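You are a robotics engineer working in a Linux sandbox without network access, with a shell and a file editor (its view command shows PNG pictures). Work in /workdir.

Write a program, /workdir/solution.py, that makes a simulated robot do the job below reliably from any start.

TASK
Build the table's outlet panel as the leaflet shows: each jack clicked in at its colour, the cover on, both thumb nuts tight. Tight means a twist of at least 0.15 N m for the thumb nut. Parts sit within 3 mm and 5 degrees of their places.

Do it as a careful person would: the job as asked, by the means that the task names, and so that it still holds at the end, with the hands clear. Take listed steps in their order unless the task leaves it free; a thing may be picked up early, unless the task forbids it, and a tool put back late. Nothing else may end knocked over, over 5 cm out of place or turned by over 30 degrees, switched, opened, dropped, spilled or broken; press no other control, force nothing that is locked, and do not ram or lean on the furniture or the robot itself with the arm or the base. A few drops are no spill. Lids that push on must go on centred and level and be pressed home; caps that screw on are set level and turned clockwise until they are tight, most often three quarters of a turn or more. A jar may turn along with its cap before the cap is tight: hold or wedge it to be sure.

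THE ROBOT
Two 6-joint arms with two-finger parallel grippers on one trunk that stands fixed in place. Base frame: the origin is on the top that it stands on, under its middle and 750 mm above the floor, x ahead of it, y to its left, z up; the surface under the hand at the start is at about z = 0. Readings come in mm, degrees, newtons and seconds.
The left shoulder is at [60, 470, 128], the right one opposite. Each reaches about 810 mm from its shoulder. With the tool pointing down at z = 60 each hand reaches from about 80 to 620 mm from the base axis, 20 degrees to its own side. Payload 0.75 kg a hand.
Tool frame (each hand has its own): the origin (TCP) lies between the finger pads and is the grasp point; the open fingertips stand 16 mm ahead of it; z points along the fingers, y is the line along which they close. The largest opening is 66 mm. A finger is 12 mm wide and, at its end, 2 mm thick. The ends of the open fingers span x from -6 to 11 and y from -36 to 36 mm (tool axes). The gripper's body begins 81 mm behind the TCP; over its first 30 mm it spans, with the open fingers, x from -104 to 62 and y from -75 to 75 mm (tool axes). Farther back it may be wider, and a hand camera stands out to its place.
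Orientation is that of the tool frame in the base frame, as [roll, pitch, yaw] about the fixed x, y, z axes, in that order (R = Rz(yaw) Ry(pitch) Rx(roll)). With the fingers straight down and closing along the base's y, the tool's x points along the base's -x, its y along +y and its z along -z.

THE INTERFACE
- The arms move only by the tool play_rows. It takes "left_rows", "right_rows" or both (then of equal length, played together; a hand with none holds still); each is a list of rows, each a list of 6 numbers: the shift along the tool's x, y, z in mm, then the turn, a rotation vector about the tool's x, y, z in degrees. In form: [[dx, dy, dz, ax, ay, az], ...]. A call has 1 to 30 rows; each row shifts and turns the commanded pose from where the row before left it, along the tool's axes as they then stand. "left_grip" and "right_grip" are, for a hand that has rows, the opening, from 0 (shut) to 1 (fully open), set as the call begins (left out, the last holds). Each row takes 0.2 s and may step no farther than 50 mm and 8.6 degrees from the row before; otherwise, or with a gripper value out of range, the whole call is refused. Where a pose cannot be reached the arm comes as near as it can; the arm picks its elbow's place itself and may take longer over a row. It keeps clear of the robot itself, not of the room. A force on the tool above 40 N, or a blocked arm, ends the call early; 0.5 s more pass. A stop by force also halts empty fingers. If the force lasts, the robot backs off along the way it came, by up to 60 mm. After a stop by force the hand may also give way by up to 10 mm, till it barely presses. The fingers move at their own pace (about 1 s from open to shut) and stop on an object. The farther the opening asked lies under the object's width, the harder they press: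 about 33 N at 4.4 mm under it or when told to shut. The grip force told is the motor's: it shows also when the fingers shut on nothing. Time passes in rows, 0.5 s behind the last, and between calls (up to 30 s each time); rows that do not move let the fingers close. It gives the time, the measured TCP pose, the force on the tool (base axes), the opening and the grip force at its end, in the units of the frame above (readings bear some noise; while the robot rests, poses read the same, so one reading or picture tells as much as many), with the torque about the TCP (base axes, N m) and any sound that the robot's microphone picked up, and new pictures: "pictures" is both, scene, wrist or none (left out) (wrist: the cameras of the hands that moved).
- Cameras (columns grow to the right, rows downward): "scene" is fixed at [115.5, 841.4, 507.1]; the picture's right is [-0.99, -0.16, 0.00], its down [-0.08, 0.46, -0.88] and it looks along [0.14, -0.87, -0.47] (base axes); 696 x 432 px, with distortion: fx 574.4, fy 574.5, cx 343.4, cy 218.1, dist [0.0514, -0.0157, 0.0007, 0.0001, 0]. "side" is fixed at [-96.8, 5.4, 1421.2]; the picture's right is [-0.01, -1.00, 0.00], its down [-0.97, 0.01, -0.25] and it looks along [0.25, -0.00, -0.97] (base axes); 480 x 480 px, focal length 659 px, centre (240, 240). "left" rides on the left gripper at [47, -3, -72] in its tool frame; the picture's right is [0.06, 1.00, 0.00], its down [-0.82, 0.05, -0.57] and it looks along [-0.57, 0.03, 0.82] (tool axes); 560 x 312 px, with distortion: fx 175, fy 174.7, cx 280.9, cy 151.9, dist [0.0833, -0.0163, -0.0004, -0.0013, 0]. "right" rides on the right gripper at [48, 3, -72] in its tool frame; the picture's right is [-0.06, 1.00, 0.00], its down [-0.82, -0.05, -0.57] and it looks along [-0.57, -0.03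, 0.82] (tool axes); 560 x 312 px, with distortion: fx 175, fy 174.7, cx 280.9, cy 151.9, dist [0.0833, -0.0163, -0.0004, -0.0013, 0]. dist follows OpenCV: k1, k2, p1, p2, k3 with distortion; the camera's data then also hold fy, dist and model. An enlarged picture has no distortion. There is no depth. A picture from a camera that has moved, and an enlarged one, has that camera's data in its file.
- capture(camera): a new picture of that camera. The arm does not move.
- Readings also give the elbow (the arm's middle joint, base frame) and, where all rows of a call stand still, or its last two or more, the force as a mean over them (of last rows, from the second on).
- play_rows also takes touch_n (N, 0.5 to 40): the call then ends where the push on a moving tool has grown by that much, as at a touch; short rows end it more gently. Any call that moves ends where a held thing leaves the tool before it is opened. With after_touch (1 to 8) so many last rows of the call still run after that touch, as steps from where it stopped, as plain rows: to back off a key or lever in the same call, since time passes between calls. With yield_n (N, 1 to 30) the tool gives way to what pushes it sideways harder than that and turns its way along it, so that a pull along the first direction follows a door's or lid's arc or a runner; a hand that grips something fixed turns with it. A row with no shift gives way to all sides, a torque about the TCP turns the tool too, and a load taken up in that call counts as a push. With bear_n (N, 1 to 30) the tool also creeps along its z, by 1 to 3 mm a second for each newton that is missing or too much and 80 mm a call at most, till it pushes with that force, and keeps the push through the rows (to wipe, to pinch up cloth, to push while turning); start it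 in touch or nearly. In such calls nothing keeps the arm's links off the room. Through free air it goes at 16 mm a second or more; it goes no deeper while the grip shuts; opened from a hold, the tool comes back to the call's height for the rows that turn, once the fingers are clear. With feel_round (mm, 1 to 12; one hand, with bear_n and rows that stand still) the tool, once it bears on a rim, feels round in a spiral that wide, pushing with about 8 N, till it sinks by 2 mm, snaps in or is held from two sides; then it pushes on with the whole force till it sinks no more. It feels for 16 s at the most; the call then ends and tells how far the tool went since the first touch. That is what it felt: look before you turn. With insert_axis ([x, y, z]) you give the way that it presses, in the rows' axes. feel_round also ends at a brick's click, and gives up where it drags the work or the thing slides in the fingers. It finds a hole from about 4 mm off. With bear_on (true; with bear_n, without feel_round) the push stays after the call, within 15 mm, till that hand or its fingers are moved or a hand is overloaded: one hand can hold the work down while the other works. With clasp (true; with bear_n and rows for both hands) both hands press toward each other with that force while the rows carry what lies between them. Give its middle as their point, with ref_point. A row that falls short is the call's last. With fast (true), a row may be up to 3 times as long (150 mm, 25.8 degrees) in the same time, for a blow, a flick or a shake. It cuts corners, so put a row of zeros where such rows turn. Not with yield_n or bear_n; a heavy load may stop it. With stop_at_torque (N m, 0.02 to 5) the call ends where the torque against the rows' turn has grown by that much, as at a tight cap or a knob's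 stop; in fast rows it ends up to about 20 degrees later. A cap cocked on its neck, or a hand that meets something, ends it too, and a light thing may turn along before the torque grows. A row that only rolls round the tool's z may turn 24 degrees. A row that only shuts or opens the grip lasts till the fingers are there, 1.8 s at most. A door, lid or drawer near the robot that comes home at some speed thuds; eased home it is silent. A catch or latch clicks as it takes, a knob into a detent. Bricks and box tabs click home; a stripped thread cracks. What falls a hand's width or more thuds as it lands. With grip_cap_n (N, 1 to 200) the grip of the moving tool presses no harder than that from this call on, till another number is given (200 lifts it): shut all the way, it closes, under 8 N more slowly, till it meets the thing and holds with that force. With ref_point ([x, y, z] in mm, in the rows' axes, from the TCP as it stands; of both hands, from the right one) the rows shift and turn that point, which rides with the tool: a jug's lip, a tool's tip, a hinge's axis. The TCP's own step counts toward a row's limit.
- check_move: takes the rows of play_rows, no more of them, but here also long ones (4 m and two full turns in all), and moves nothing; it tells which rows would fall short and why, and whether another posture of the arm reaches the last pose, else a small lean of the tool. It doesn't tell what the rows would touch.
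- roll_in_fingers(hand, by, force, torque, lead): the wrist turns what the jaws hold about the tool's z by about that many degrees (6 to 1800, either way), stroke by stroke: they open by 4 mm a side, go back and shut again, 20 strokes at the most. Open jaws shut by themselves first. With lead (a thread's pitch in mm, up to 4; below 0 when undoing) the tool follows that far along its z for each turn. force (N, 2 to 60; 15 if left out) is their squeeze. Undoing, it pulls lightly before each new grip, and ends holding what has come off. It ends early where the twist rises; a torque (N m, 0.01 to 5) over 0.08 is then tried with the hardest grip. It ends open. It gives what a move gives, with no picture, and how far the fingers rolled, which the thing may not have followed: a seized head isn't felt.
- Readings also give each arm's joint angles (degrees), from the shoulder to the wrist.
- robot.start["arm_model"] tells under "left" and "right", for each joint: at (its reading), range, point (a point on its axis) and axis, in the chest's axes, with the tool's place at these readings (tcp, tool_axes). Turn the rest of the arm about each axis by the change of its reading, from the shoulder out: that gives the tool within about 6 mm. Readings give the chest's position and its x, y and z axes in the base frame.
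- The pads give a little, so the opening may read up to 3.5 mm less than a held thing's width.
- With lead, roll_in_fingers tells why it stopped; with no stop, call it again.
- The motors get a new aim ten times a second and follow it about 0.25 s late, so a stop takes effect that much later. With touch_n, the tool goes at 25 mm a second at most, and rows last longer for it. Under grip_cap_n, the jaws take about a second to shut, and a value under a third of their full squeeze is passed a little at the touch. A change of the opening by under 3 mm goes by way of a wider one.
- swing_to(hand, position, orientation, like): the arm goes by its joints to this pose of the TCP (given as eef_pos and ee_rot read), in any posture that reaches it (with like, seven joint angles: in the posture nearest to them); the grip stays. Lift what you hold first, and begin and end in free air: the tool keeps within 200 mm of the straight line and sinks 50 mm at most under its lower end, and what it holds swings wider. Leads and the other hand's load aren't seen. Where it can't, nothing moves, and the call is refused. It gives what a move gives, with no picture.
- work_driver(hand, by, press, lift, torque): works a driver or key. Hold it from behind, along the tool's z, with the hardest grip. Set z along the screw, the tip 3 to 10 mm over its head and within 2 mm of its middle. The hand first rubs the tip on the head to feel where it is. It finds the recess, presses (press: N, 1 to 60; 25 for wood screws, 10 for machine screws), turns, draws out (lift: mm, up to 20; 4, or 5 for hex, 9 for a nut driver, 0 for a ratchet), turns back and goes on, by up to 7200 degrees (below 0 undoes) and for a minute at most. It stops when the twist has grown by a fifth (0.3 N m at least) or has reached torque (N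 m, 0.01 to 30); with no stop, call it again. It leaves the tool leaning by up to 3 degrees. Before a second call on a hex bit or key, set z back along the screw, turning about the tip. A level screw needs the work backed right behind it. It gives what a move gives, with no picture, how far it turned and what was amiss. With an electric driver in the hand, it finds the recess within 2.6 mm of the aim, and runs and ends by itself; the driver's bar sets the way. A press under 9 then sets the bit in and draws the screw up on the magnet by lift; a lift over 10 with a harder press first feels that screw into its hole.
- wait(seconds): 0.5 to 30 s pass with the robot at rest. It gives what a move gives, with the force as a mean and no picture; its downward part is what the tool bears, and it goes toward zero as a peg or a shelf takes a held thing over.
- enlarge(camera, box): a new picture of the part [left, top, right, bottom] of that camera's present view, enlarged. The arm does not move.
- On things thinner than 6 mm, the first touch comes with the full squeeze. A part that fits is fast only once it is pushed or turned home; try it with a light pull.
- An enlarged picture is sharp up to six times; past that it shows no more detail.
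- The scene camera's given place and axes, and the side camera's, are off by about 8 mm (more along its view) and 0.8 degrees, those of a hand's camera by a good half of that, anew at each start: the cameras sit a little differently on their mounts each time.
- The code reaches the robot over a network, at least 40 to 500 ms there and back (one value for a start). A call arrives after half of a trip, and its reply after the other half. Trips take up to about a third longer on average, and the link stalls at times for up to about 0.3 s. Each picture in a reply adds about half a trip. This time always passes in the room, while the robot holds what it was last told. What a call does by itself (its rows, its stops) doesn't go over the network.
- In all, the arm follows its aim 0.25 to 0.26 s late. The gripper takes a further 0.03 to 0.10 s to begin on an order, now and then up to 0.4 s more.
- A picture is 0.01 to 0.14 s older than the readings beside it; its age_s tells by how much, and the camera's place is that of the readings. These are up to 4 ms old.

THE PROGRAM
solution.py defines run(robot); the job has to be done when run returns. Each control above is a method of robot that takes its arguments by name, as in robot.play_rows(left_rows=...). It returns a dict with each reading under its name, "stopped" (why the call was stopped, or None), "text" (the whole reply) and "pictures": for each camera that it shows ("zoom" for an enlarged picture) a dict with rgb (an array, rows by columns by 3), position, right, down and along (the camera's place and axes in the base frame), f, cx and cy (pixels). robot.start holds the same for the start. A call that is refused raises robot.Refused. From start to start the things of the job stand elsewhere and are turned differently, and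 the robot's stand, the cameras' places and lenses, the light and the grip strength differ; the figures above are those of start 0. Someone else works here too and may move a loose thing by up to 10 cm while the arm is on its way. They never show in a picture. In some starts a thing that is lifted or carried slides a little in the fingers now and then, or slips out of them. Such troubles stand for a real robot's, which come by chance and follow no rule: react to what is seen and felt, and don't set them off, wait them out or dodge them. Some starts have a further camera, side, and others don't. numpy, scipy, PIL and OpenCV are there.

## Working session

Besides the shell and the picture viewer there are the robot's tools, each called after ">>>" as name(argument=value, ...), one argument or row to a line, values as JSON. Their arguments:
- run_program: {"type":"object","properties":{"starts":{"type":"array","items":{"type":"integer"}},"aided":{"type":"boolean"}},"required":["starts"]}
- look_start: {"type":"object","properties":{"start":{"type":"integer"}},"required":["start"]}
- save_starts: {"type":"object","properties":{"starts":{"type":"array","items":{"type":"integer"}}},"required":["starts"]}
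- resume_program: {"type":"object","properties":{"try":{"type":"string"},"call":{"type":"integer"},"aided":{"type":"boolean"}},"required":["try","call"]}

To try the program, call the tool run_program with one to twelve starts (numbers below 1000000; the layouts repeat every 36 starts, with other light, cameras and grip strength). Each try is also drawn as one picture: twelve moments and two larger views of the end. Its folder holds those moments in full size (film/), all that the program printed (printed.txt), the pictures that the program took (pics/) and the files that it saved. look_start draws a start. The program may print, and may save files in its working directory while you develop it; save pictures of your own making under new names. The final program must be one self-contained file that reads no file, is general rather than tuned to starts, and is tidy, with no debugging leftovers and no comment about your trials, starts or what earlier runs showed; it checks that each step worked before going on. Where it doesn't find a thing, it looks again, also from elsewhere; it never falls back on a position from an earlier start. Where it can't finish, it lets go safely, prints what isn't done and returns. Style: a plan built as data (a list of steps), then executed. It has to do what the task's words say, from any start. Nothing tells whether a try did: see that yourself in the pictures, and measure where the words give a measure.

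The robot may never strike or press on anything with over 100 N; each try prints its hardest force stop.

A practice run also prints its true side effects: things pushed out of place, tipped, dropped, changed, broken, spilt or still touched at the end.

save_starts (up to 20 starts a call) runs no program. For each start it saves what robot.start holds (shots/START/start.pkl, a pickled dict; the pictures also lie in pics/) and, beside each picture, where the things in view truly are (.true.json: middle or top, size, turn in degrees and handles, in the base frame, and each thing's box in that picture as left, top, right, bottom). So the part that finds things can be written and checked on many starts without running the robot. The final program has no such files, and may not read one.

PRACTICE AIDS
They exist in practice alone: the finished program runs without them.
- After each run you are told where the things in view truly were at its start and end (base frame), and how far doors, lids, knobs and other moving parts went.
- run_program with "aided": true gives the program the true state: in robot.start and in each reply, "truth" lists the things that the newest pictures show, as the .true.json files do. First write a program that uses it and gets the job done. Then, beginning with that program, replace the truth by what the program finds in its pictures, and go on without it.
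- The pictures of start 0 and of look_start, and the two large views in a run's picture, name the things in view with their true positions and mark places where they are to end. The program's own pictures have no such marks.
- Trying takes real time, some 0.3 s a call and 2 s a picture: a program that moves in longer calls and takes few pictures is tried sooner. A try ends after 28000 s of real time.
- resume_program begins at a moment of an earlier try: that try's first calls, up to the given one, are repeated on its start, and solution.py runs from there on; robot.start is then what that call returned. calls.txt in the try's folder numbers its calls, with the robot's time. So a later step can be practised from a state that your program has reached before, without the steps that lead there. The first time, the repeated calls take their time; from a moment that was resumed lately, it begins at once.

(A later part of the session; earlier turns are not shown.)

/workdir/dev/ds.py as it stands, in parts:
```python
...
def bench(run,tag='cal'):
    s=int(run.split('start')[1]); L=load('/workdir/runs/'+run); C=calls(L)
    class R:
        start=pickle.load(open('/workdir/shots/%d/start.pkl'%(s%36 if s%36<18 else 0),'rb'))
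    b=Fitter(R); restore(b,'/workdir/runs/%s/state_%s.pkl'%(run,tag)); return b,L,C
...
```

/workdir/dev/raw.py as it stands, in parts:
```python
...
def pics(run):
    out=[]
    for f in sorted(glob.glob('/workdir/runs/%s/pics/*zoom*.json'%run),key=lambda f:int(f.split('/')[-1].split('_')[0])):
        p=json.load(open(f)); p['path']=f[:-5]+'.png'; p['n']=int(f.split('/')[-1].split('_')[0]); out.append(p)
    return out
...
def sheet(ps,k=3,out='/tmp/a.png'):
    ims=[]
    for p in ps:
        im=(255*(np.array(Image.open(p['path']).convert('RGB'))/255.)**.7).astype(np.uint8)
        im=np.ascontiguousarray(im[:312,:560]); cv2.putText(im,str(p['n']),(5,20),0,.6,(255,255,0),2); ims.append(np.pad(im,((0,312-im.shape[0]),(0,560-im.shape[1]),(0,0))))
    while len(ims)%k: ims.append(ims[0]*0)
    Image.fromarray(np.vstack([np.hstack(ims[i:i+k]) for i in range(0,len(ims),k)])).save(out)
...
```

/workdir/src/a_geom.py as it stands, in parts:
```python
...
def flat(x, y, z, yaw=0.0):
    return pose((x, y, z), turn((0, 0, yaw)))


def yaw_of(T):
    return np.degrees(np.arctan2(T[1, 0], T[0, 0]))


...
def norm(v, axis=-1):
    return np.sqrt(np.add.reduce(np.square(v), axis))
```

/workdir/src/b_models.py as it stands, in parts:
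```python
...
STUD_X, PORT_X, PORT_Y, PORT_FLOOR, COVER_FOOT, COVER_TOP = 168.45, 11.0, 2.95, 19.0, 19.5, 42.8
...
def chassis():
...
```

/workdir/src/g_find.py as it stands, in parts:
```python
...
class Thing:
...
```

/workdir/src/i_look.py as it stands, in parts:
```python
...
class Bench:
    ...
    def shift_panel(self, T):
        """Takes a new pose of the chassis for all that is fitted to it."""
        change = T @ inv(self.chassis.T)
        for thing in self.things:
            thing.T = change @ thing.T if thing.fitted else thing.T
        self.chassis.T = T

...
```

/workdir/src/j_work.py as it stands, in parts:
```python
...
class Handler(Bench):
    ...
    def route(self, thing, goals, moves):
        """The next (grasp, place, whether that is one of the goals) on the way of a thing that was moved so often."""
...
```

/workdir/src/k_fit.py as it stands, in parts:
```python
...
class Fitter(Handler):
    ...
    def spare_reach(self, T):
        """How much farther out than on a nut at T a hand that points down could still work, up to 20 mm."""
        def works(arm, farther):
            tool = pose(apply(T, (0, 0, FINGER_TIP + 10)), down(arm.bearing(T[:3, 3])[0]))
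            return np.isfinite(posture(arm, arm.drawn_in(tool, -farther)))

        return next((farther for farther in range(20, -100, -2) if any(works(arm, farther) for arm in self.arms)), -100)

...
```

>>> run_program(
  starts=[108,111,114,117,120,123,126,129,132,140,141,143],
)

```text
start 108: the program ran to its end; ended at 1900 s after 1088 calls; force stops 0; side effects: none; picture: runs/040_start108/film.png
truly, at the start (base frame, mm): outlet chassis middle [400.0, -20.0, 27.0], turned -90.0 degrees; mains module middle [543.0, 322.0, 18.0], turned -81.0 degrees; jack carrier middle [387.0, 261.0, 23.0], turned 64.0 degrees; video module middle [452.0, 313.0, 23.0], turned -106.0 degrees; jack carrier middle [139.0, 112.0, 18.0], turned 36.0 degrees; fuse module middle [163.0, 190.0, 18.0], turned 130.0 degrees; mains module middle [515.0, 40.0, 18.0], turned -129.0 degrees; blank module middle [218.0, 239.0, 18.0], turned -10.0 degrees; charger module middle [222.0, 321.0, 18.0], turned 55.0 degrees; barrier middle [300.0, 230.0, 21.0], turned -90.0 degrees; end block middle [245.0, -172.0, 16.0], turned 2.0 degrees; end block middle [470.0, -350.0, 21.0], turned -68.0 degrees; outlet cover middle [303.0, -12.0, 12.0], turned -90.0 degrees; data jack middle [300.0, -351.0, 18.0], turned -90.0 degrees; data jack middle [273.0, -262.0, 18.0], turned -147.0 degrees; data jack middle [217.0, -386.0, 13.0], turned 95.0 degrees
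truly, at the end (base frame, mm): outlet chassis middle [395.0, -20.0, 27.0], turned -90.0 degrees; mains module middle [394.0, 104.0, 26.0], turned 90.0 degrees; jack carrier middle [395.0, -71.0, 26.0], turned -90.0 degrees; video module middle [395.0, -36.0, 26.0], turned -90.0 degrees; jack carrier middle [395.0, -119.0, 26.0], turned -90.0 degrees; fuse module middle [394.0, 21.0, 26.0], turned -90.0 degrees; mains module middle [394.0, 57.0, 26.0], turned 90.0 degrees; blank module middle [395.0, -155.0, 26.0], turned 90.0 degrees; charger module middle [394.0, -4.0, 26.0], turned 90.0 degrees; barrier middle [394.0, -20.0, 24.0], turned -90.0 degrees; end block middle [396.0, -187.0, 24.0], turned -90.0 degrees; end block middle [394.0, 148.0, 24.0], turned 90.0 degrees; outlet cover middle [394.0, -19.0, 31.0], turned -90.0 degrees; data jack middle [398.0, -60.0, 40.0], turned 90.0 degrees; data jack middle [398.0, -82.0, 40.0], turned 90.0 degrees; data jack middle [398.0, -108.0, 40.0], turned -90.0 degrees
The outlet panel is built.

start 111: the program ran to its end; ended at 1822 s after 1153 calls; force stops 0; side effects: none; picture: runs/040_start111/film.png
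truly, at the start (base frame, mm): outlet chassis middle [400.0, -70.0, 27.0], turned -90.0 degrees; mains module middle [518.0, 381.0, 18.0], turned 171.0 degrees; jack carrier middle [495.0, 41.0, 18.0], turned 103.0 degrees; video module middle [437.0, 161.0, 23.0], turned 85.0 degrees; jack carrier middle [454.0, 248.0, 23.0], turned 83.0 degrees; fuse module middle [172.0, 110.0, 18.0], turned 104.0 degrees; mains module middle [553.0, 239.0, 18.0], turned -173.0 degrees; blank module middle [272.0, 303.0, 23.0], turned 5.0 degrees; charger module middle [288.0, 229.0, 23.0], turned -93.0 degrees; barrier middle [300.0, 180.0, 21.0], turned -90.0 degrees; end block middle [498.0, -100.0, 16.0], turned -131.0 degrees; end block middle [502.0, -230.0, 16.0], turned 166.0 degrees; outlet cover middle [304.0, -73.0, 12.0], turned -89.0 degrees; data jack middle [104.0, -288.0, 13.0], turned 55.0 degrees; data jack middle [358.0, -319.0, 18.0], turned -84.0 degrees; data jack middle [215.0, -395.0, 13.0], turned -64.0 degrees
truly, at the end (base frame, mm): outlet chassis middle [395.0, -70.0, 27.0], turned -90.0 degrees; mains module middle [395.0, 54.0, 26.0], turned -90.0 degrees; jack carrier middle [395.0, -122.0, 26.0], turned -90.0 degrees; video module middle [395.0, -86.0, 26.0], turned -90.0 degrees; jack carrier middle [395.0, -169.0, 26.0], turned -90.0 degrees; fuse module middle [395.0, -30.0, 26.0], turned 90.0 degrees; mains module middle [395.0, 7.0, 26.0], turned 90.0 degrees; blank module middle [395.0, -205.0, 26.0], turned -90.0 degrees; charger module middle [395.0, -54.0, 26.0], turned -90.0 degrees; barrier middle [394.0, -70.0, 24.0], turned 90.0 degrees; end block middle [395.0, -238.0, 24.0], turned 90.0 degrees; end block middle [394.0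, 98.0, 24.0], turned -90.0 degrees; outlet cover middle [394.0, -70.0, 31.0], turned -90.0 degrees; data jack middle [398.0, -111.0, 40.0], turned 90.0 degrees; data jack middle [398.0, -133.0, 40.0], turned 90.0 degrees; data jack middle [398.0, -158.0, 40.0], turned 90.0 degrees
Trouble: the video is not where it was expected.
The outlet panel is built.

start 114: the program ran to its end; ended at 2067 s after 1127 calls; force stops 0; side effects: none; picture: runs/040_start114/film.png
truly, at the start (base frame, mm): outlet chassis middle [398.0, -22.0, 27.0], turned -95.0 degrees; mains module middle [469.0, 326.0, 23.0], turned -136.0 degrees; jack carrier middle [319.0, 297.0, 23.0], turned -175.0 degrees; video module middle [510.0, 72.0, 18.0], turned -15.0 degrees; jack carrier middle [384.0, 364.0, 23.0], turned -90.0 degrees; fuse module middle [490.0, 241.0, 23.0], turned -174.0 degrees; mains module middle [76.0, 263.0, 18.0], turned 104.0 degrees; blank module middle [202.0, 226.0, 18.0], turned 65.0 degrees; charger module middle [206.0, 175.0, 18.0], turned -76.0 degrees; barrier middle [305.0, 224.0, 21.0], turned -90.0 degrees; end block middle [219.0, -209.0, 16.0], turned -180.0 degrees; end block middle [460.0, -458.0, 16.0], turned -152.0 degrees; outlet cover middle [291.0, -31.0, 12.0], turned -91.0 degrees; data jack middle [300.0, -351.0, 18.0], turned -90.0 degrees; data jack middle [300.0, -267.0, 18.0], turned -90.0 degrees; data jack middle [333.0, -472.0, 13.0], turned 5.0 degrees
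truly, at the end (base frame, mm): outlet chassis middle [393.0, -22.0, 27.0], turned -95.0 degrees; mains module middle [404.0, 102.0, 26.0], turned 85.0 degrees; jack carrier middle [388.0, -73.0, 26.0], turned -95.0 degrees; video module middle [391.0, -37.0, 26.0], turned -95.0 degrees; jack carrier middle [383.0, -120.0, 26.0], turned -95.0 degrees; fuse module middle [396.0, 19.0, 26.0], turned -95.0 degrees; mains module middle [400.0, 55.0, 26.0], turned -95.0 degrees; blank module middle [380.0, -156.0, 26.0], turned -95.0 degrees; charger module middle [394.0, -6.0, 26.0], turned 85.0 degrees; barrier middle [393.0, -22.0, 24.0], turned 85.0 degrees; end block middle [408.0, 146.0, 24.0], turned 85.0 degrees; end block middle [377.0, -189.0, 24.0], turned 85.0 degrees; outlet cover middle [393.0, -22.0, 31.0], turned 85.0 degrees; data jack middle [392.0, -63.0, 40.0], turned 84.0 degrees; data jack middle [390.0, -85.0, 40.0], turned -95.0 degrees; data jack middle [387.0, -110.0, 40.0], turned -96.0 degrees
The outlet panel is built.

start 117: the program ran to its end; ended at 2126 s after 1377 calls; force stops 0; side effects: none; picture: runs/040_start117/film.png
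truly, at the start (base frame, mm): outlet chassis middle [349.0, -80.0, 27.0], turned -92.0 degrees; mains module middle [310.0, 256.0, 23.0], turned -62.0 degrees; jack carrier middle [237.0, 230.0, 23.0], turned -161.0 degrees; video module middle [139.0, 89.0, 18.0], turned -90.0 degrees; jack carrier middle [502.0, 169.0, 18.0], turned -34.0 degrees; fuse module middle [125.0, 29.0, 18.0], turned 115.0 degrees; mains module middle [330.0, 180.0, 23.0], turned -90.0 degrees; blank module middle [67.0, 210.0, 18.0], turned -176.0 degrees; charger module middle [118.0, 241.0, 18.0], turned 151.0 degrees; barrier middle [250.0, 180.0, 21.0], turned -90.0 degrees; end block middle [48.0, -348.0, 16.0], turned -48.0 degrees; end block middle [245.0, -529.0, 16.0], turned -25.0 degrees; outlet cover middle [242.0, -78.0, 12.0], turned -90.0 degrees; data jack middle [250.0, -401.0, 18.0], turned -90.0 degrees; data jack middle [53.0, -194.0, 13.0], turned -176.0 degrees; data jack middle [392.0, -532.0, 13.0], turned -60.0 degrees
truly, at the end (base frame, mm): outlet chassis middle [343.0, -80.0, 27.0], turned -92.0 degrees; mains module middle [346.0, -4.0, 26.0], turned 88.0 degrees; jack carrier middle [341.0, -132.0, 26.0], turned -92.0 degrees; video module middle [342.0, -95.0, 26.0], turned -92.0 degrees; jack carrier middle [339.0, -179.0, 26.0], turned -92.0 degrees; fuse module middle [344.0, -39.0, 26.0], turned 89.0 degrees; mains module middle [347.0, 44.0, 26.0], turned 88.0 degrees; blank module middle [338.0, -215.0, 26.0], turned 88.0 degrees; charger module middle [343.0, -64.0, 26.0], turned -92.0 degrees; barrier middle [342.0, -80.0, 24.0], turned 88.0 degrees; end block middle [348.0, 88.0, 24.0], turned 88.0 degrees; end block middle [337.0,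 -248.0, 24.0], turned 88.0 degrees; outlet cover middle [342.0, -79.0, 31.0], turned 88.0 degrees; data jack middle [345.0, -121.0, 40.0], turned 88.0 degrees; data jack middle [344.0, -143.0, 40.0], turned -93.0 degrees; data jack middle [343.0, -168.0, 40.0], turned 88.0 degrees
Trouble: the blank is not where it was expected.
The outlet panel is built.

start 120: the program ran to its end; ended at 1841 s after 1227 calls; force stops 0; side effects: none; picture: runs/040_start120/film.png
truly, at the start (base frame, mm): outlet chassis middle [401.0, -61.0, 27.0], turned -90.0 degrees; mains module middle [184.0, 365.0, 18.0], turned -163.0 degrees; jack carrier middle [161.0, 117.0, 18.0], turned 30.0 degrees; video module middle [379.0, 299.0, 23.0], turned 149.0 degrees; jack carrier middle [87.0, 203.0, 18.0], turned -170.0 degrees; fuse module middle [291.0, 297.0, 23.0], turned 7.0 degrees; mains module middle [374.0, 170.0, 23.0], turned -175.0 degrees; blank module middle [209.0, 248.0, 18.0], turned -6.0 degrees; charger module middle [304.0, 215.0, 23.0], turned -79.0 degrees; barrier middle [300.0, 180.0, 21.0], turned -90.0 degrees; end block middle [208.0, -289.0, 16.0], turned 124.0 degrees; end block middle [207.0, -523.0, 16.0], turned -96.0 degrees; outlet cover middle [294.0, -66.0, 12.0], turned -95.0 degrees; data jack middle [300.0, -401.0, 18.0], turned -90.0 degrees; data jack middle [333.0, -343.0, 18.0], turned 42.0 degrees; data jack middle [327.0, -450.0, 18.0], turned 121.0 degrees
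truly, at the end (base frame, mm): outlet chassis middle [395.0, -61.0, 27.0], turned -90.0 degrees; mains module middle [396.0, 15.0, 26.0], turned -90.0 degrees; jack carrier middle [395.0, -113.0, 26.0], turned -90.0 degrees; video module middle [395.0, -77.0, 26.0], turned -90.0 degrees; jack carrier middle [395.0, -160.0, 26.0], turned -90.0 degrees; fuse module middle [396.0, -21.0, 26.0], turned -90.0 degrees; mains module middle [396.0, 62.0, 26.0], turned 90.0 degrees; blank module middle [395.0, -197.0, 26.0], turned -90.0 degrees; charger module middle [396.0, -46.0, 26.0], turned 90.0 degrees; barrier middle [395.0, -62.0, 24.0], turned 90.0 degrees; end block middle [396.0, 106.0, 24.0], turned -90.0 degrees; end block middle [395.0, -229.0, 24.0], turned 90.0 degrees; outlet cover middle [395.0, -61.0, 31.0], turned 90.0 degrees; data jack middle [398.0, -102.0, 40.0], turned 89.0 degrees; data jack middle [398.0, -124.0, 40.0], turned -90.0 degrees; data jack middle [398.0, -149.0, 40.0], turned -90.0 degrees
The outlet panel is built.

start 123: the program ran to its end; ended at 2606 s after 1345 calls; force stops 0; side effects: none; picture: runs/040_start123/film.png
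truly, at the start (base frame, mm): outlet chassis middle [409.0, -30.0, 27.0], turned -89.0 degrees; mains module middle [550.0, 358.0, 18.0], turned 159.0 degrees; jack carrier middle [460.0, 300.0, 23.0], turned -90.0 degrees; video module middle [493.0, 168.0, 18.0], turned -90.0 degrees; jack carrier middle [302.0, 270.0, 23.0], turned 180.0 degrees; fuse module middle [556.0, 263.0, 18.0], turned -53.0 degrees; mains module middle [208.0, 20.0, 18.0], turned -5.0 degrees; blank module middle [200.0, 144.0, 18.0], turned -36.0 degrees; charger module middle [111.0, 193.0, 18.0], turned -169.0 degrees; barrier middle [300.0, 230.0, 21.0], turned -90.0 degrees; end block middle [560.0, -305.0, 16.0], turned -123.0 degrees; end block middle [140.0, -341.0, 16.0], turned -29.0 degrees; outlet cover middle [304.0, -21.0, 12.0], turned -86.0 degrees; data jack middle [293.0, -381.0, 18.0], turned -85.0 degrees; data jack middle [322.0, -314.0, 18.0], turned 48.0 degrees; data jack middle [339.0, -424.0, 18.0], turned 151.0 degrees
truly, at the end (base frame, mm): outlet chassis middle [402.0, -30.0, 27.0], turned -90.0 degrees; mains module middle [402.0, 47.0, 26.0], turned 90.0 degrees; jack carrier middle [403.0, -82.0, 26.0], turned -90.0 degrees; video module middle [403.0, -45.0, 26.0], turned -90.0 degrees; jack carrier middle [403.0, -129.0, 26.0], turned -90.0 degrees; fuse module middle [402.0, 11.0, 26.0], turned -90.0 degrees; mains module middle [402.0, 94.0, 26.0], turned -90.0 degrees; blank module middle [403.0, -165.0, 26.0], turned 90.0 degrees; charger module middle [403.0, -14.0, 26.0], turned 90.0 degrees; barrier middle [403.0, -30.0, 24.0], turned 90.0 degrees; end block middle [404.0, -198.0, 24.0], turned 90.0 degrees; end block middle [402.0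, 138.0, 24.0], turned 90.0 degrees; outlet cover middle [403.0, -30.0, 31.0], turned 90.0 degrees; data jack middle [406.0, -71.0, 40.0], turned -89.0 degrees; data jack middle [406.0, -93.0, 40.0], turned 91.0 degrees; data jack middle [406.0, -118.0, 40.0], turned -90.0 degrees
Trouble: the left arm was stopped: stopped in row 6 (left hand): the held thing left the tool; the commanded pose is now the measured one.
Trouble: the left arm was stopped: stopped in row 1 (left hand): the held thing left the tool; the commanded pose is now the measured one.
Trouble: the right arm was stopped: stopped in row 25 (right hand): the held thing left the tool; the commanded pose is now the measured one.
Trouble: the nut does not go in.
Trouble: the nut is not where it was expected.
The outlet panel is built.

start 126: the program ran to its end; ended at 2278 s after 1117 calls; force stops 0; side effects: none; picture: runs/040_start126/film.png
truly, at the start (base frame, mm): outlet chassis middle [390.0, -25.0, 27.0], turned -90.0 degrees; mains module middle [517.0, 464.0, 18.0], turned -26.0 degrees; jack carrier middle [552.0, 247.0, 18.0], turned 86.0 degrees; video module middle [158.0, 3.0, 18.0], turned -54.0 degrees; jack carrier middle [392.0, 254.0, 23.0], turned -142.0 degrees; fuse module middle [118.0, 291.0, 18.0], turned -51.0 degrees; mains module middle [553.0, 337.0, 18.0], turned 159.0 degrees; blank module middle [300.0, 370.0, 23.0], turned -90.0 degrees; charger module middle [89.0, 142.0, 18.0], turned 86.0 degrees; barrier middle [300.0, 230.0, 21.0], turned -90.0 degrees; end block middle [259.0, -352.0, 16.0], turned -173.0 degrees; end block middle [218.0, -251.0, 16.0], turned -5.0 degrees; outlet cover middle [290.0, -20.0, 12.0], turned -90.0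 degrees; data jack middle [378.0, -400.0, 18.0], turned 134.0 degrees; data jack middle [359.0, -308.0, 18.0], turned -122.0 degrees; data jack middle [360.0, -455.0, 18.0], turned -75.0 degrees
truly, at the end (base frame, mm): outlet chassis middle [385.0, -25.0, 27.0], turned -90.0 degrees; mains module middle [385.0, 99.0, 26.0], turned 90.0 degrees; jack carrier middle [386.0, -77.0, 26.0], turned -90.0 degrees; video module middle [386.0, -41.0, 26.0], turned 90.0 degrees; jack carrier middle [386.0, -124.0, 26.0], turned -90.0 degrees; fuse module middle [385.0, 15.0, 26.0], turned 90.0 degrees; mains module middle [385.0, 51.0, 26.0], turned 90.0 degrees; blank module middle [386.0, -160.0, 26.0], turned 90.0 degrees; charger module middle [385.0, -9.0, 26.0], turned 90.0 degrees; barrier middle [385.0, -25.0, 24.0], turned -90.0 degrees; end block middle [384.0, 143.0, 24.0], turned 90.0 degrees; end block middle [386.0, -193.0, 24.0], turned -90.0 degrees; outlet cover middle [386.0, -26.0, 31.0], turned -90.0 degrees; data jack middle [389.0, -66.0, 40.0], turned 90.0 degrees; data jack middle [389.0, -88.0, 40.0], turned 90.0 degrees; data jack middle [389.0, -113.0, 40.0], turned 90.0 degrees
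Trouble: the fuse is not where it was expected.
Trouble: a pose is out of reach.
The outlet panel is built.

start 129: the program ran to its end; ended at 1881 s after 1078 calls; force stops 0; side effects: none; picture: runs/040_start129/film.png
truly, at the start (base frame, mm): outlet chassis middle [424.0, -20.0, 27.0], turned -88.0 degrees; mains module middle [539.0, 376.0, 18.0], turned -147.0 degrees; jack carrier middle [376.0, 357.0, 23.0], turned 158.0 degrees; video module middle [297.0, 341.0, 23.0], turned -116.0 degrees; jack carrier middle [185.0, -17.0, 18.0], turned 110.0 degrees; fuse module middle [560.0, 274.0, 18.0], turned 121.0 degrees; mains module middle [385.0, 261.0, 23.0], turned -87.0 degrees; blank module middle [183.0, 335.0, 18.0], turned -12.0 degrees; charger module middle [103.0, 168.0, 18.0], turned 14.0 degrees; barrier middle [300.0, 230.0, 21.0], turned -90.0 degrees; end block middle [184.0, -151.0, 16.0], turned -26.0 degrees; end block middle [373.0, -494.0, 16.0], turned 174.0 degrees; outlet cover middle [298.0, -31.0, 12.0], turned -89.0 degrees; data jack middle [159.0, -349.0, 13.0], turned -136.0 degrees; data jack middle [233.0, -195.0, 13.0], turned -155.0 degrees; data jack middle [300.0, -393.0, 18.0], turned -90.0 degrees
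truly, at the end (base frame, mm): outlet chassis middle [419.0, -20.0, 27.0], turned -88.0 degrees; mains module middle [414.0, 104.0, 26.0], turned 92.0 degrees; jack carrier middle [421.0, -72.0, 26.0], turned -88.0 degrees; video module middle [419.0, -35.0, 26.0], turned -88.0 degrees; jack carrier middle [422.0, -119.0, 26.0], turned -88.0 degrees; fuse module middle [417.0, 20.0, 26.0], turned 92.0 degrees; mains module middle [416.0, 56.0, 26.0], turned -88.0 degrees; blank module middle [424.0, -155.0, 26.0], turned 92.0 degrees; charger module middle [418.0, -5.0, 26.0], turned 92.0 degrees; barrier middle [419.0, -20.0, 24.0], turned -88.0 degrees; end block middle [425.0, -188.0, 24.0], turned 92.0 degrees; end block middle [413.0, 148.0, 24.0], turned 92.0 degrees; outlet cover middle [419.0, -19.0, 31.0], turned -88.0 degrees; data jack middle [423.0, -60.0, 40.0], turned 92.0 degrees; data jack middle [424.0, -82.0, 40.0], turned -88.0 degrees; data jack middle [425.0, -108.0, 40.0], turned -87.0 degrees
The outlet panel is built.

start 132: the program ran to its end; ended at 2404 s after 1258 calls; force stops 0; side effects: none; picture: runs/040_start132/film.png
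truly, at the start (base frame, mm): outlet chassis middle [400.0, -20.0, 27.0], turned -90.0 degrees; mains module middle [140.0, 254.0, 18.0], turned -60.0 degrees; jack carrier middle [362.0, 265.0, 23.0], turned -65.0 degrees; video module middle [444.0, 344.0, 23.0], turned -159.0 degrees; jack carrier middle [309.0, 361.0, 23.0], turned -66.0 degrees; fuse module middle [557.0, 291.0, 18.0], turned 133.0 degrees; mains module middle [492.0, 33.0, 18.0], turned -78.0 degrees; blank module middle [209.0, 229.0, 18.0], turned -160.0 degrees; charger module middle [160.0, 157.0, 18.0], turned -163.0 degrees; barrier middle [300.0, 230.0, 21.0], turned -90.0 degrees; end block middle [542.0, -282.0, 16.0], turned 115.0 degrees; end block middle [121.0, -344.0, 16.0], turned 136.0 degrees; outlet cover middle [306.0, -12.0, 12.0], turned -88.0 degrees; data jack middle [276.0, -392.0, 18.0], turned 2.0 degrees; data jack middle [182.0, -136.0, 13.0], turned -28.0 degrees; data jack middle [199.0, -392.0, 13.0], turned -171.0 degrees
truly, at the end (base frame, mm): outlet chassis middle [394.0, -20.0, 27.0], turned -90.0 degrees; mains module middle [394.0, 57.0, 26.0], turned 90.0 degrees; jack carrier middle [394.0, -71.0, 26.0], turned -90.0 degrees; video module middle [394.0, -35.0, 26.0], turned -90.0 degrees; jack carrier middle [394.0, -119.0, 26.0], turned -90.0 degrees; fuse module middle [394.0, 21.0, 26.0], turned 90.0 degrees; mains module middle [394.0, 104.0, 26.0], turned 90.0 degrees; blank module middle [394.0, -155.0, 26.0], turned -90.0 degrees; charger module middle [394.0, -4.0, 26.0], turned -90.0 degrees; barrier middle [394.0, -20.0, 24.0], turned -90.0 degrees; end block middle [394.0, -187.0, 24.0], turned -90.0 degrees; end block middle [394.0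, 148.0, 24.0], turned -90.0 degrees; outlet cover middle [394.0, -19.0, 31.0], turned 90.0 degrees; data jack middle [397.0, -60.0, 40.0], turned 90.0 degrees; data jack middle [397.0, -82.0, 40.0], turned 90.0 degrees; data jack middle [397.0, -108.0, 40.0], turned 90.0 degrees
Trouble: the end block does not go in.
The outlet panel is built.

start 140: the program ran to its end; ended at 2251 s after 1253 calls; force stops 0; side effects: none; picture: runs/040_start140/film.png
truly, at the start (base frame, mm): outlet chassis middle [389.0, -229.0, 27.0], turned -92.0 degrees; mains module middle [309.0, 95.0, 23.0], turned 143.0 degrees; jack carrier middle [554.0, 157.0, 18.0], turned -124.0 degrees; video module middle [503.0, -192.0, 18.0], turned -109.0 degrees; jack carrier middle [126.0, 77.0, 18.0], turned -151.0 degrees; fuse module middle [212.0, -94.0, 18.0], turned 31.0 degrees; mains module middle [380.0, 30.0, 23.0], turned -90.0 degrees; blank module middle [141.0, 185.0, 18.0], turned -18.0 degrees; charger module middle [146.0, 5.0, 18.0], turned 102.0 degrees; barrier middle [300.0, 30.0, 21.0], turned -90.0 degrees; end block middle [173.0, -332.0, 16.0], turned -131.0 degrees; end block middle [560.0, -563.0, 16.0], turned -143.0 degrees; outlet cover middle [291.0, -210.0, 12.0], turned -90.0 degrees; data jack middle [177.0, -564.0, 13.0], turned -98.0 degrees; data jack middle [274.0, -494.0, 18.0], turned 166.0 degrees; data jack middle [242.0, -657.0, 13.0], turned -130.0 degrees
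truly, at the end (base frame, mm): outlet chassis middle [381.0, -229.0, 27.0], turned -93.0 degrees; mains module middle [388.0, -105.0, 26.0], turned -93.0 degrees; jack carrier middle [378.0, -281.0, 26.0], turned -93.0 degrees; video module middle [380.0, -245.0, 26.0], turned 87.0 degrees; jack carrier middle [376.0, -328.0, 26.0], turned -93.0 degrees; fuse module middle [384.0, -189.0, 26.0], turned 87.0 degrees; mains module middle [386.0, -152.0, 26.0], turned 87.0 degrees; blank module middle [374.0, -365.0, 26.0], turned 87.0 degrees; charger module middle [382.0, -213.0, 26.0], turned -93.0 degrees; barrier middle [382.0, -229.0, 24.0], turned 87.0 degrees; end block middle [372.0, -397.0, 24.0], turned 87.0 degrees; end block middle [390.0, -62.0, 24.0], turned 87.0 degrees; outlet cover middle [381.0, -228.0, 31.0], turned -93.0 degrees; data jack middle [382.0, -270.0, 40.0], turned 87.0 degrees; data jack middle [381.0, -292.0, 40.0], turned -94.0 degrees; data jack middle [379.0, -317.0, 40.0], turned -93.0 degrees
The outlet panel is built.

start 141: the program ran to its end; ended at 2126 s after 1441 calls; force stops 0; side effects: none; picture: runs/040_start141/film.png
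truly, at the start (base frame, mm): outlet chassis middle [400.0, -120.0, 27.0], turned -90.0 degrees; mains module middle [95.0, 55.0, 18.0], turned 68.0 degrees; jack carrier middle [469.0, 158.0, 23.0], turned 38.0 degrees; video module middle [557.0, 216.0, 18.0], turned 66.0 degrees; jack carrier middle [551.0, 324.0, 18.0], turned 29.0 degrees; fuse module middle [487.0, 53.0, 18.0], turned 45.0 degrees; mains module middle [173.0, 85.0, 18.0], turned 51.0 degrees; blank module middle [171.0, 244.0, 18.0], turned 165.0 degrees; charger module middle [292.0, 236.0, 23.0], turned 76.0 degrees; barrier middle [300.0, 130.0, 21.0], turned -90.0 degrees; end block middle [550.0, -354.0, 16.0], turned -125.0 degrees; end block middle [431.0, -378.0, 21.0], turned -156.0 degrees; outlet cover middle [301.0, -130.0, 12.0], turned -88.0 degrees; data jack middle [349.0, -436.0, 18.0], turned 69.0 degrees; data jack middle [300.0, -367.0, 18.0], turned -90.0 degrees; data jack middle [221.0, -510.0, 13.0], turned -50.0 degrees
truly, at the end (base frame, mm): outlet chassis middle [394.0, -119.0, 27.0], turned -90.0 degrees; mains module middle [393.0, 5.0, 26.0], turned 90.0 degrees; jack carrier middle [394.0, -171.0, 26.0], turned -90.0 degrees; video module middle [394.0, -135.0, 26.0], turned -90.0 degrees; jack carrier middle [394.0, -218.0, 26.0], turned -90.0 degrees; fuse module middle [393.0, -78.0, 26.0], turned 90.0 degrees; mains module middle [394.0, -42.0, 26.0], turned 90.0 degrees; blank module middle [394.0, -255.0, 26.0], turned -90.0 degrees; charger module middle [394.0, -103.0, 26.0], turned -90.0 degrees; barrier middle [394.0, -119.0, 24.0], turned -90.0 degrees; end block middle [394.0, 49.0, 24.0], turned 90.0 degrees; end block middle [394.0,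 -287.0, 24.0], turned 90.0 degrees; outlet cover middle [394.0, -118.0, 31.0], turned 90.0 degrees; data jack middle [397.0, -160.0, 40.0], turned 90.0 degrees; data jack middle [397.0, -182.0, 40.0], turned 90.0 degrees; data jack middle [397.0, -207.0, 40.0], turned 90.0 degrees
Trouble: the black carrier is not where it was expected.
The outlet panel is built.

start 143: the program ran to its end; ended at 2154 s after 1211 calls; force stops 0; side effects: none; picture: runs/040_start143/film.png
truly, at the start (base frame, mm): outlet chassis middle [385.0, -161.0, 27.0], turned -89.0 degrees; mains module middle [550.0, 85.0, 18.0], turned 88.0 degrees; jack carrier middle [305.0, 125.0, 23.0], turned -144.0 degrees; video module middle [362.0, 80.0, 23.0], turned 3.0 degrees; jack carrier middle [475.0, 214.0, 23.0], turned 174.0 degrees; fuse module middle [387.0, 137.0, 23.0], turned -116.0 degrees; mains module middle [478.0, -83.0, 18.0], turned 104.0 degrees; blank module middle [132.0, 45.0, 18.0], turned -9.0 degrees; charger module middle [190.0, 38.0, 18.0], turned -96.0 degrees; barrier middle [300.0, 80.0, 21.0], turned -90.0 degrees; end block middle [453.0, -617.0, 16.0], turned -59.0 degrees; end block middle [559.0, -523.0, 16.0], turned 157.0 degrees; outlet cover middle [290.0, -181.0, 12.0], turned -89.0 degrees; data jack middle [146.0, -332.0, 13.0], turned 171.0 degrees; data jack middle [142.0, -258.0, 13.0], turned 26.0 degrees; data jack middle [199.0, -376.0, 13.0], turned -16.0 degrees
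truly, at the end (base frame, mm): outlet chassis middle [380.0, -162.0, 27.0], turned -90.0 degrees; mains module middle [381.0, -85.0, 26.0], turned -90.0 degrees; jack carrier middle [381.0, -213.0, 26.0], turned -90.0 degrees; video module middle [381.0, -177.0, 26.0], turned -90.0 degrees; jack carrier middle [381.0, -261.0, 26.0], turned -90.0 degrees; fuse module middle [381.0, -121.0, 26.0], turned -90.0 degrees; mains module middle [381.0, -37.0, 26.0], turned 90.0 degrees; blank module middle [381.0, -297.0, 26.0], turned 90.0 degrees; charger module middle [381.0, -146.0, 26.0], turned 90.0 degrees; barrier middle [380.0, -162.0, 24.0], turned 90.0 degrees; end block middle [380.0, -330.0, 24.0], turned 90.0 degrees; end block middle [380.0, 6.0, 24.0], turned 90.0 degrees; outlet cover middle [380.0, -162.0, 31.0], turned 90.0 degrees; data jack middle [384.0, -202.0, 40.0], turned -90.0 degrees; data jack middle [384.0, -224.0, 40.0], turned 90.0 degrees; data jack middle [384.0, -250.0, 40.0], turned 90.0 degrees
Trouble: there is no way to take the nut.
Trouble: there is no way to take the nut.
Trouble: there is no way to take the nut.
Trouble: there is no way to take the nut.
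Trouble: there is no way to take the nut.
Trouble: there is no way to take the nut.
Trouble: there is no way to take the nut.
Trouble: there is no way to take the nut.
Trouble: there is no way to take the nut.
Stopped: the nut could not be fitted. Not fitted: nut.
```

```bash
cd /workdir; ls runs/040_start143 runs/040_start143/film; cat dev/raw.py; python3 - <<'E'
from PIL import Image
print(Image.open('runs/040_start143/film.png').size)
E
tail -5 runs/040_start143/calls.txt
```

```text
runs/040_start143:
calls.txt
film
film.png
pics
printed.txt
solution.py

runs/040_start143/film:
00_0s.png
01_50s.png
02_120s.png
03_197s.png
04_313s.png
05_485s.png
06_744s.png
07_918s.png
08_1135s.png
09_1406s.png
10_1829s.png
11_2154s.png
import glob,json,sys,numpy as np,cv2
from PIL import Image
def pics(run):
    out=[]
    for f in sorted(glob.glob('/workdir/runs/%s/pics/*zoom*.json'%run),key=lambda f:int(f.split('/')[-1].split('_')[0])):
        p=json.load(open(f)); p['path']=f[:-5]+'.png'; p['n']=int(f.split('/')[-1].split('_')[0]); out.append(p)
    return out
def px(p,X):
    d=np.array(X,float)-p['position']; z=d@p['along']
    return np.array([p['cx']+p['f']*(d@p['right'])/z,p['cy']+p['f']*(d@p['down'])/z]),z
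def sheet(ps,k=3,out='/tmp/a.png'):
    ims=[]
    for p in ps:
        im=(255*(np.array(Image.open(p['path']).convert('RGB'))/255.)**.7).astype(np.uint8)
        im=np.ascontiguousarray(im[:312,:560]); cv2.putText(im,str(p['n']),(5,20),0,.6,(255,255,0),2); ims.append(np.pad(im,((0,312-im.shape[0]),(0,560-im.shape[1]),(0,0))))
    while len(ims)%k: ims.append(ims[0]*0)
    Image.fromarray(np.vstack([np.hstack(ims[i:i+k]) for i in range(0,len(ims),k)])).save(out)
def showing(P,X,m=30):
    return [p for p in P if (lambda uv,z:z>0 and m<uv[0]<560-m and m<uv[1]<312-m)(*px(p,X))]
(1280, 1000)
1207 2146.9 s swing_to
1208 2148.1 s play_rows
1209 2149.0 s play_rows
1210 2150.0 s swing_to
1211 2154.0 s play_rows
```

View /workdir/runs/040_start143/film.png

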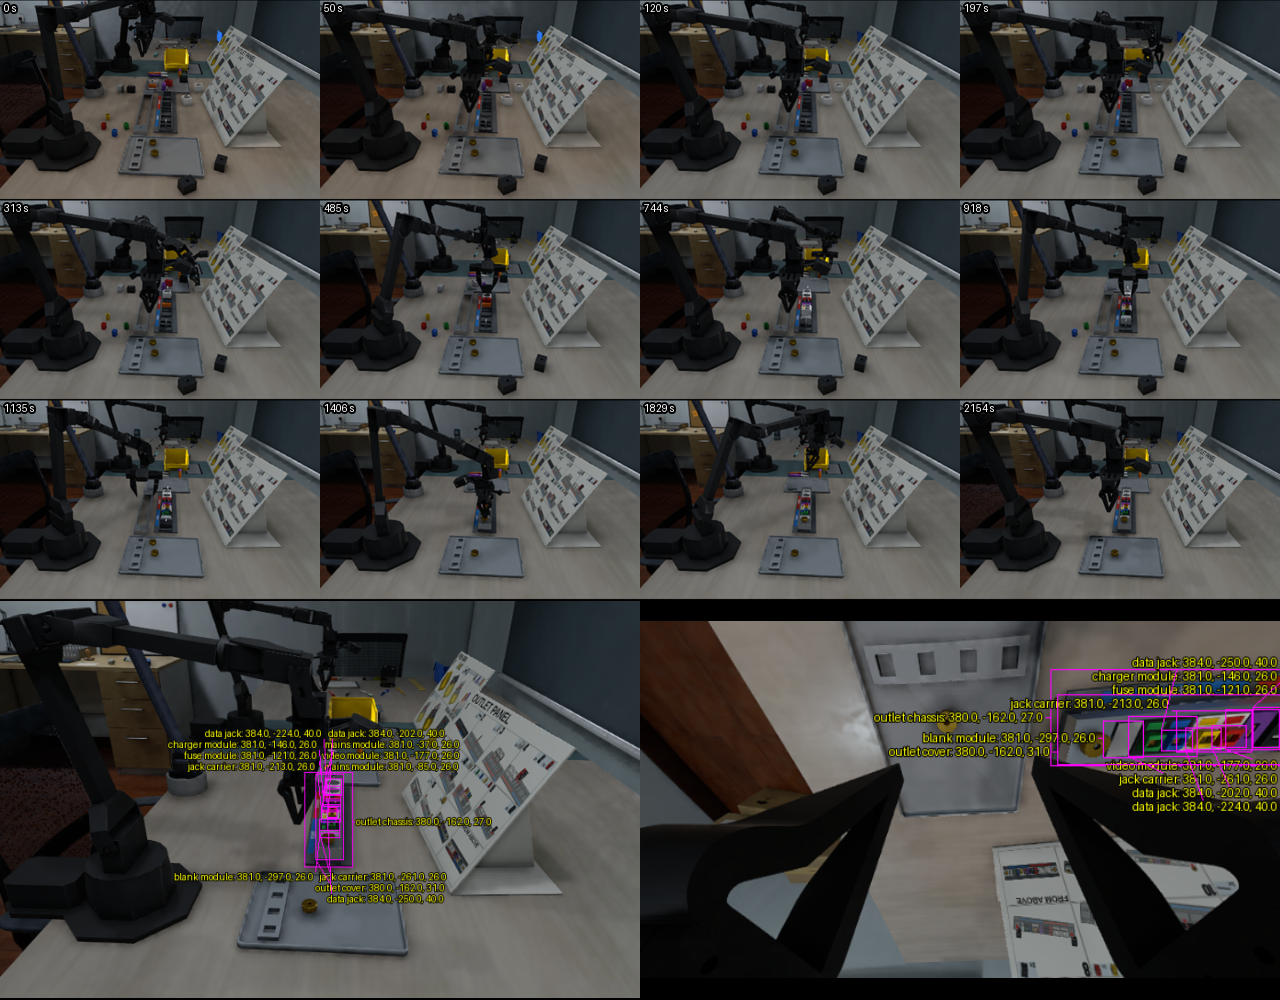

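```bash
cd /workdir/dev; cat > t127.py <<'E'
from raw import *
P=pics('040_start143'); print(len(P))
for p in P[-6:]:
    d=np.array(p['along']); x=np.array(p['position']); print(p['n'],x.round(),(x+d*(10-x[2])/d[2]).round())
for p in P[:110]:
    d=np.array(p['along']); x=np.array(p['position']); X=x+d*(10-x[2])/d[2]
    if 180<np.linalg.norm(X-x)<240: print('close',p['n'],X.round())
sheet(P[-2:],2)
E
python3 t127.py; sed -n 1125,1160p ../runs/040_start143/calls.txt | tr '\n' ';'
```

```text
319
1252 [ 312. -484.  199.] [ 463. -491.   10.]
1254 [ 383. -306.  244.] [ 474. -256.   10.]
1256 [ 380. -118.  182.] [ 379. -234.   10.]
1258 [ 380. -117.  139.] [ 379. -204.   10.]
1269 [ 362. -163.  294.] [ 483. -157.   10.]
1271 [ 385. -435.  152.] [ 338. -517.   10.]
close 18 [ 386. -195.   10.]
close 21 [ 387. -265.   10.]
close 29 [ 387. -360.   10.]
close 32 [ 430. -298.   10.]
close 36 [ 460. -308.   10.]
close 54 [392. -66.  10.]
close 57 [390.  37.  10.]
close 65 [374. 104.  10.]
close 68 [419.  78.  10.]
close 72 [458.  28.  10.]
close 212 [ 495. -139.   10.]
close 220 [383. -98.  10.]
close 241 [661.  90.  10.]
close 244 [664.  88.  10.]
close 254 [ 90. -26.  10.]
close 264 [164.  58.  10.]
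close 272 [386.   1.  10.]
close 289 [385. -20.  10.]
close 295 [365.  71.  10.]
close 315 [165.  58.  10.]
close 324 [384. -33.  10.]
close 326 [383. -56.  10.]
close 335 [384. -57.  10.]
close 339 [192. 115.  10.]
close 350 [ 383. -223.   10.]
close 370 [373.   6.  10.]
close 390 [277.   5.  10.]
close 398 [ 383. -252.   10.]
1125 1980.6 s enlarge;1126 1985.0 s play_rows;1127 1985.2 s enlarge;1128 1987.8 s play_rows;1129 1988.1 s enlarge;1130 1990.8 s play_rows;1131 1991.2 s enlarge;1132 1994.0 s play_rows;1133 1994.2 s enlarge;1134 1996.2 s play_rows;1135 1998.1 s play_rows;1136 1999.2 s play_rows;1137 2003.0 s play_rows;1138 2004.0 s play_rows;1139 2005.6 s play_rows;1140 2008.1 s play_rows;1141 2009.0 s play_rows;1142 2010.0 s swing_to;1143 2014.0 s play_rows;1144 2014.3 s enlarge;1145 2021.7 s play_rows;1146 2021.9 s enlarge;1147 2026.5 s play_rows;1148 2027.9 s play_rows;1149 2030.1 s play_rows;1150 2031.1 s play_rows;1151 2032.1 s swing_to;1152 2036.8 s play_rows;1153 2037.2 s enlarge;1154 2042.4 s play_rows;1155 2042.6 s enlarge;1156 2045.1 s play_rows;1157 2045.3 s enlarge;1158 2048.6 s play_rows;1159 2048.9 s enlarge;1160 2051.5 s play_rows;
```

View /tmp/a.png

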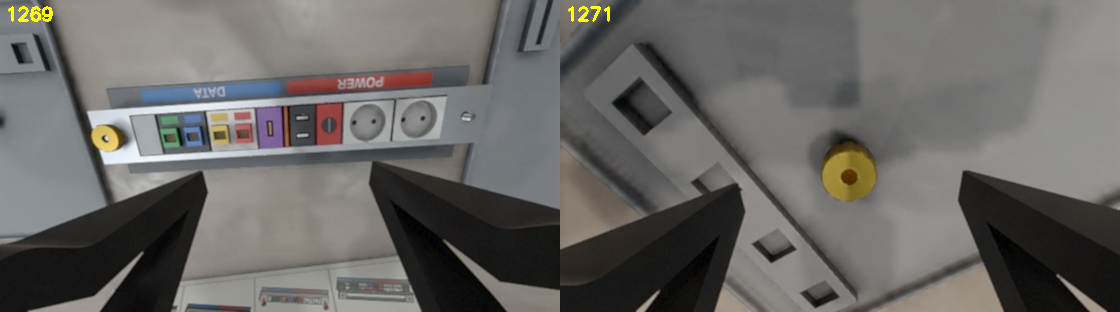

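```bash
cd /workdir/dev; sed -n '/def spare_reach/,/def part_for/p' ../src/k_fit.py; grep -n "def reaches" -A4 ../src/e_arm.py; grep -n "STRAIGHTEST" ../src/*.py; cat > t128.py <<'E'
from ds import *
b,L,C=bench('037_start71','15'); print(b.chassis.T[:3,3],yaw_of(b.chassis.T),b.leaflet.__dict__)
b.clutter=lambda p:0.; b.permits=lambda g,T:True; b.things=[t for t in b.things if t.fitted]
b.leaflet.foot=600
t=Thing('nut',flat(345,-505,2.5)); b.things.append(t)
for x in range(372,392,2):
    b.shift_panel(flat(x,-162,b.chassis.T[2,3],-90)); G=b.chassis.T@flat(-STUD_X,0,COVER_TOP); goals=[G@flat(0,0,0,a) for a in (0,120,240)]
    g,goal,last=b.route(t,goals,0)
    print(x,round(b.spare_reach(G),1),g and (g.arm.hand,last,goal[:2,3]))
E
python3 t128.py; awk '$1>=930 && $1<=1010' ../runs/040_start143/calls.txt | tr '\n' ';' | sed 's/ s play_rows//g'
```

```text
    def spare_reach(self, T):
        """How much farther out than on a nut at T a hand that points down could still work, up to 20 mm."""
        def works(arm, farther):
            tool = pose(apply(T, (0, 0, FINGER_TIP + 10)), down(arm.bearing(T[:3, 3])[0]))
            return np.isfinite(posture(arm, arm.drawn_in(tool, -farther)))

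        return next((farther for farther in range(20, -100, -2) if any(works(arm, farther) for arm in self.arms)), -100)

    def draw_near(self, base, seat):
        """Takes the panel by its cover and swings it a little about its other end, to bring this seat within reach."""
        pivot = flat(-seat[0, 3], 0, 0)
        swings = [pivot @ flat(0, 0, 0, angle) @ inv(pivot) for angle in sorted(range(-12, 13), key=abs)]
        swing = max(swings, key=lambda swing: self.spare_reach(base.T @ swing @ seat))
        cover = self.part_for("cover", base.T)
        on_base = inv(base.T) @ cover.T
        grasp = next((grasp for grasp in grasps(self.arms, cover, cover.T, self.room(cover), True)
                      if np.isfinite(posture(grasp.arm, base.T @ swing @ on_base @ grasp.hold))), None)
        note("DRAW", self.spare_reach(base.T @ seat), yaw_of(swing))
        if grasp is None:
            raise Trouble("the stud is out of reach")
        self.pick(cover, grasp)
        goal, cover.T = levelled(cover.T) @ inv(on_base) @ swing @ on_base, base.T @ on_base
        grasp.arm.must(grasp.arm.move(goal @ grasp.hold, 3))
        self.shift_panel(base.T @ swing)
        self.let_go()
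        self.find_panel()

    def start_nut(self, thing, base, seat):
        """Sets a nut on its stud and gives it a first turn, until a light pull shows that the thread has taken it."""
        start = self.fetch(thing, base, raised(seat, STUD_TOP - COVER_TOP - NUT_SINK))
        arm = self.busy
        start = start @ flat(0, 0, 0, arm.joints_for(base.T @ start @ self.hold)[5] + ROLL_RANGE)
        far = self.hover(base.T @ start, 20)[0]
        self.sight(far, base, 2.5)
        stud = base.T @ levelled(seat)
        seen, found, _ = fit(far, STUD, stud, spread_of((0.8, 0.8, 0.3), 0.01), searches=1)
        note("stud", "%.2f" % found, step_of(inv(stud) @ seen)[:3])
        start = pose((*(inv(stud) @ seen)[:2, 3] * 0.8 * (found > 0.45), 0)) @ start
        friction = self.pull()

        def holds():
            arm.move(raised(arm.tool_at(arm.wish), -3), 3)
            self.twist()
            wander = norm(self.offset(base.T @ start)[:2, 3])
            drag = self.pull() - friction
            note("THREAD", wander, drag, friction)
            if wander < 3.5 and drag > 3.5:
                return True
            arm.follow((np.r_[arm.joints_for(raised(arm.tool, 1))[:5], -ROLL_RANGE - 14], 40))
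            if wander > 3.5:
                raise Trouble("the nut missed its stud and may sit crooked in the fingers")
            return False

        self.lower_into(base, start, holds)
        thing.T, thing.fitted = raised(base.T @ start, -NUT_PITCH), True
        self.let_go()

    def regrip(self, thing, base, seat):
        """Takes the nut on its stud anew, with the wrist turned back; returns how high it stands above its seat."""
        arm = self.busy
        hold = holding(0, 0, (0, 0, NUT_GRIP)) @ pose((FINGER_X, 0, 0))
        hold = flat(0, 0, 0, arm.joints_for(base.T @ seat @ hold)[5] + ROLL_RANGE) @ hold
        arm.travel(arm.joints_for(raised(base.T @ seat @ hold, 50), -ROLL_RANGE), opening=36)
        for attempt in range(4):
            arm.settle_on(raised(base.T @ seat @ hold, 18), 20)
            view = arm.picture()
            self.sight(view, base, 1 if attempt else 3)
            miss = step_of(inv(raised(base.T @ seat @ hold, 18)) @ arm.tool)
            if norm(miss[:2]) < 1:
                break
        T, found, _ = fit(view, thing.shape, thing.T, spread_of((0.8, 0.8, 2), 0.3))
        height = (inv(base.T @ seat) @ T)[2, 3]
        note("regrip", attempt, miss[:3], "%.2f" % found, height)
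        if found < 0.4:
            raise Trouble("the nut is not seen on its stud")
        arm.must(arm.move(base.T @ seat @ hold, 4))
        arm.hold_still(1, opening=0)
        arm.hold_still(1)
        thing.T = raised(base.T @ seat, max(height - NUT_PITCH, 0))
        self.held, self.grasp = thing, Grasp(arm, hold, thing.shape.size[0], 36, 0)
        return height

    def tighten(self, thing, base, seat):
        """Turns a started nut stroke by stroke, until it is down and has stopped two strokes running."""
        self.use(min(self.arms, key=lambda arm: arm.bearing((base.T @ seat)[:3, 3])[1]))
        stops = 0
        for _ in range(14):
            height = self.regrip(thing, base, seat)
            stops = stops + 1 if self.twist() and height < 3.5 else 0
            self.let_go()
            if stops == 2:
                thing.T = base.T @ seat
                return
        raise Trouble("the nut does not get tight")

    def part_for(self, name, place):
94:    def reaches(self, q):
95-        return bool(q[2] > STRAIGHTEST and np.all(q > self.kin.low + 5) and np.all(q < self.kin.high - 5))
96-
97-    def cramped(self, T):
98-        return norm(self.kin.shoulder[:2] - T[:2, 3]) < 280 or norm(T[:2, 3]) < 145
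../src/e_arm.py:8:STRAIGHTEST = 34.0
../src/e_arm.py:95:        return bool(q[2] > STRAIGHTEST and np.all(q > self.kin.low + 5) and np.all(q < self.kin.high - 5))
../src/e_arm.py:196:            if high[2] > STRAIGHTEST - 6:
[ 383.61 -162.49    0.04] -89.58537634197071 {'foot': 485.0, 'middle': -60.0, 'half_width': 340.0}
372 2 ('right', False, array([170.,   0.]))
374 2 ('right', False, array([170.,   0.]))
376 0 ('right', False, array([170.,   0.]))
378 -2 ('right', False, array([170.,   0.]))
380 -2 None
382 -4 None
384 -4 None
386 -6 None
388 -6 None
390 -8 None
930 1604.4;931 1606.7;932 1607.7;933 1608.7 s swing_to;934 1610.4;935 1612.8;936 1613.1 s enlarge;937 1616.3;938 1616.6 s enlarge;939 1618.9;940 1620.1;941 1621.0;942 1623.0;943 1624.0;944 1625.4;945 1627.8;946 1628.9;947 1629.9 s swing_to;948 1634.3;949 1634.6 s enlarge;950 1639.0;951 1639.3 s enlarge;952 1641.9;953 1642.2 s enlarge;954 1645.0;955 1645.2 s enlarge;956 1647.9;957 1648.2 s enlarge;958 1650.4;959 1652.5;960 1653.7;961 1657.7;962 1658.6;963 1660.2;964 1662.6;965 1663.6;966 1664.5 s swing_to;967 1667.9;968 1668.2 s enlarge;969 1676.1;970 1677.5;971 1679.5;972 1680.5;973 1681.4 s swing_to;974 1682.8;975 1683.0 s enlarge;976 1688.5;977 1688.8 s enlarge;978 1691.3;979 1691.5 s enlarge;980 1694.8;981 1695.2 s enlarge;982 1697.7;983 1697.9 s enlarge;984 1700.0;985 1701.6;986 1702.8;987 1707.0;988 1707.9;989 1709.5;990 1711.8;991 1712.8;992 1713.9 s swing_to;993 1717.4;994 1717.7 s enlarge;995 1723.4;996 1723.7 s enlarge;997 1729.2;998 1730.5;999 1732.7;1000 1733.7;1001 1734.8 s swing_to;1002 1737.6;1003 1737.8 s enlarge;1004 1743.3;1005 1743.6 s enlarge;1006 1746.0;1007 1746.3 s enlarge;1008 1749.5;1009 1749.8 s enlarge;1010 1752.4;
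```

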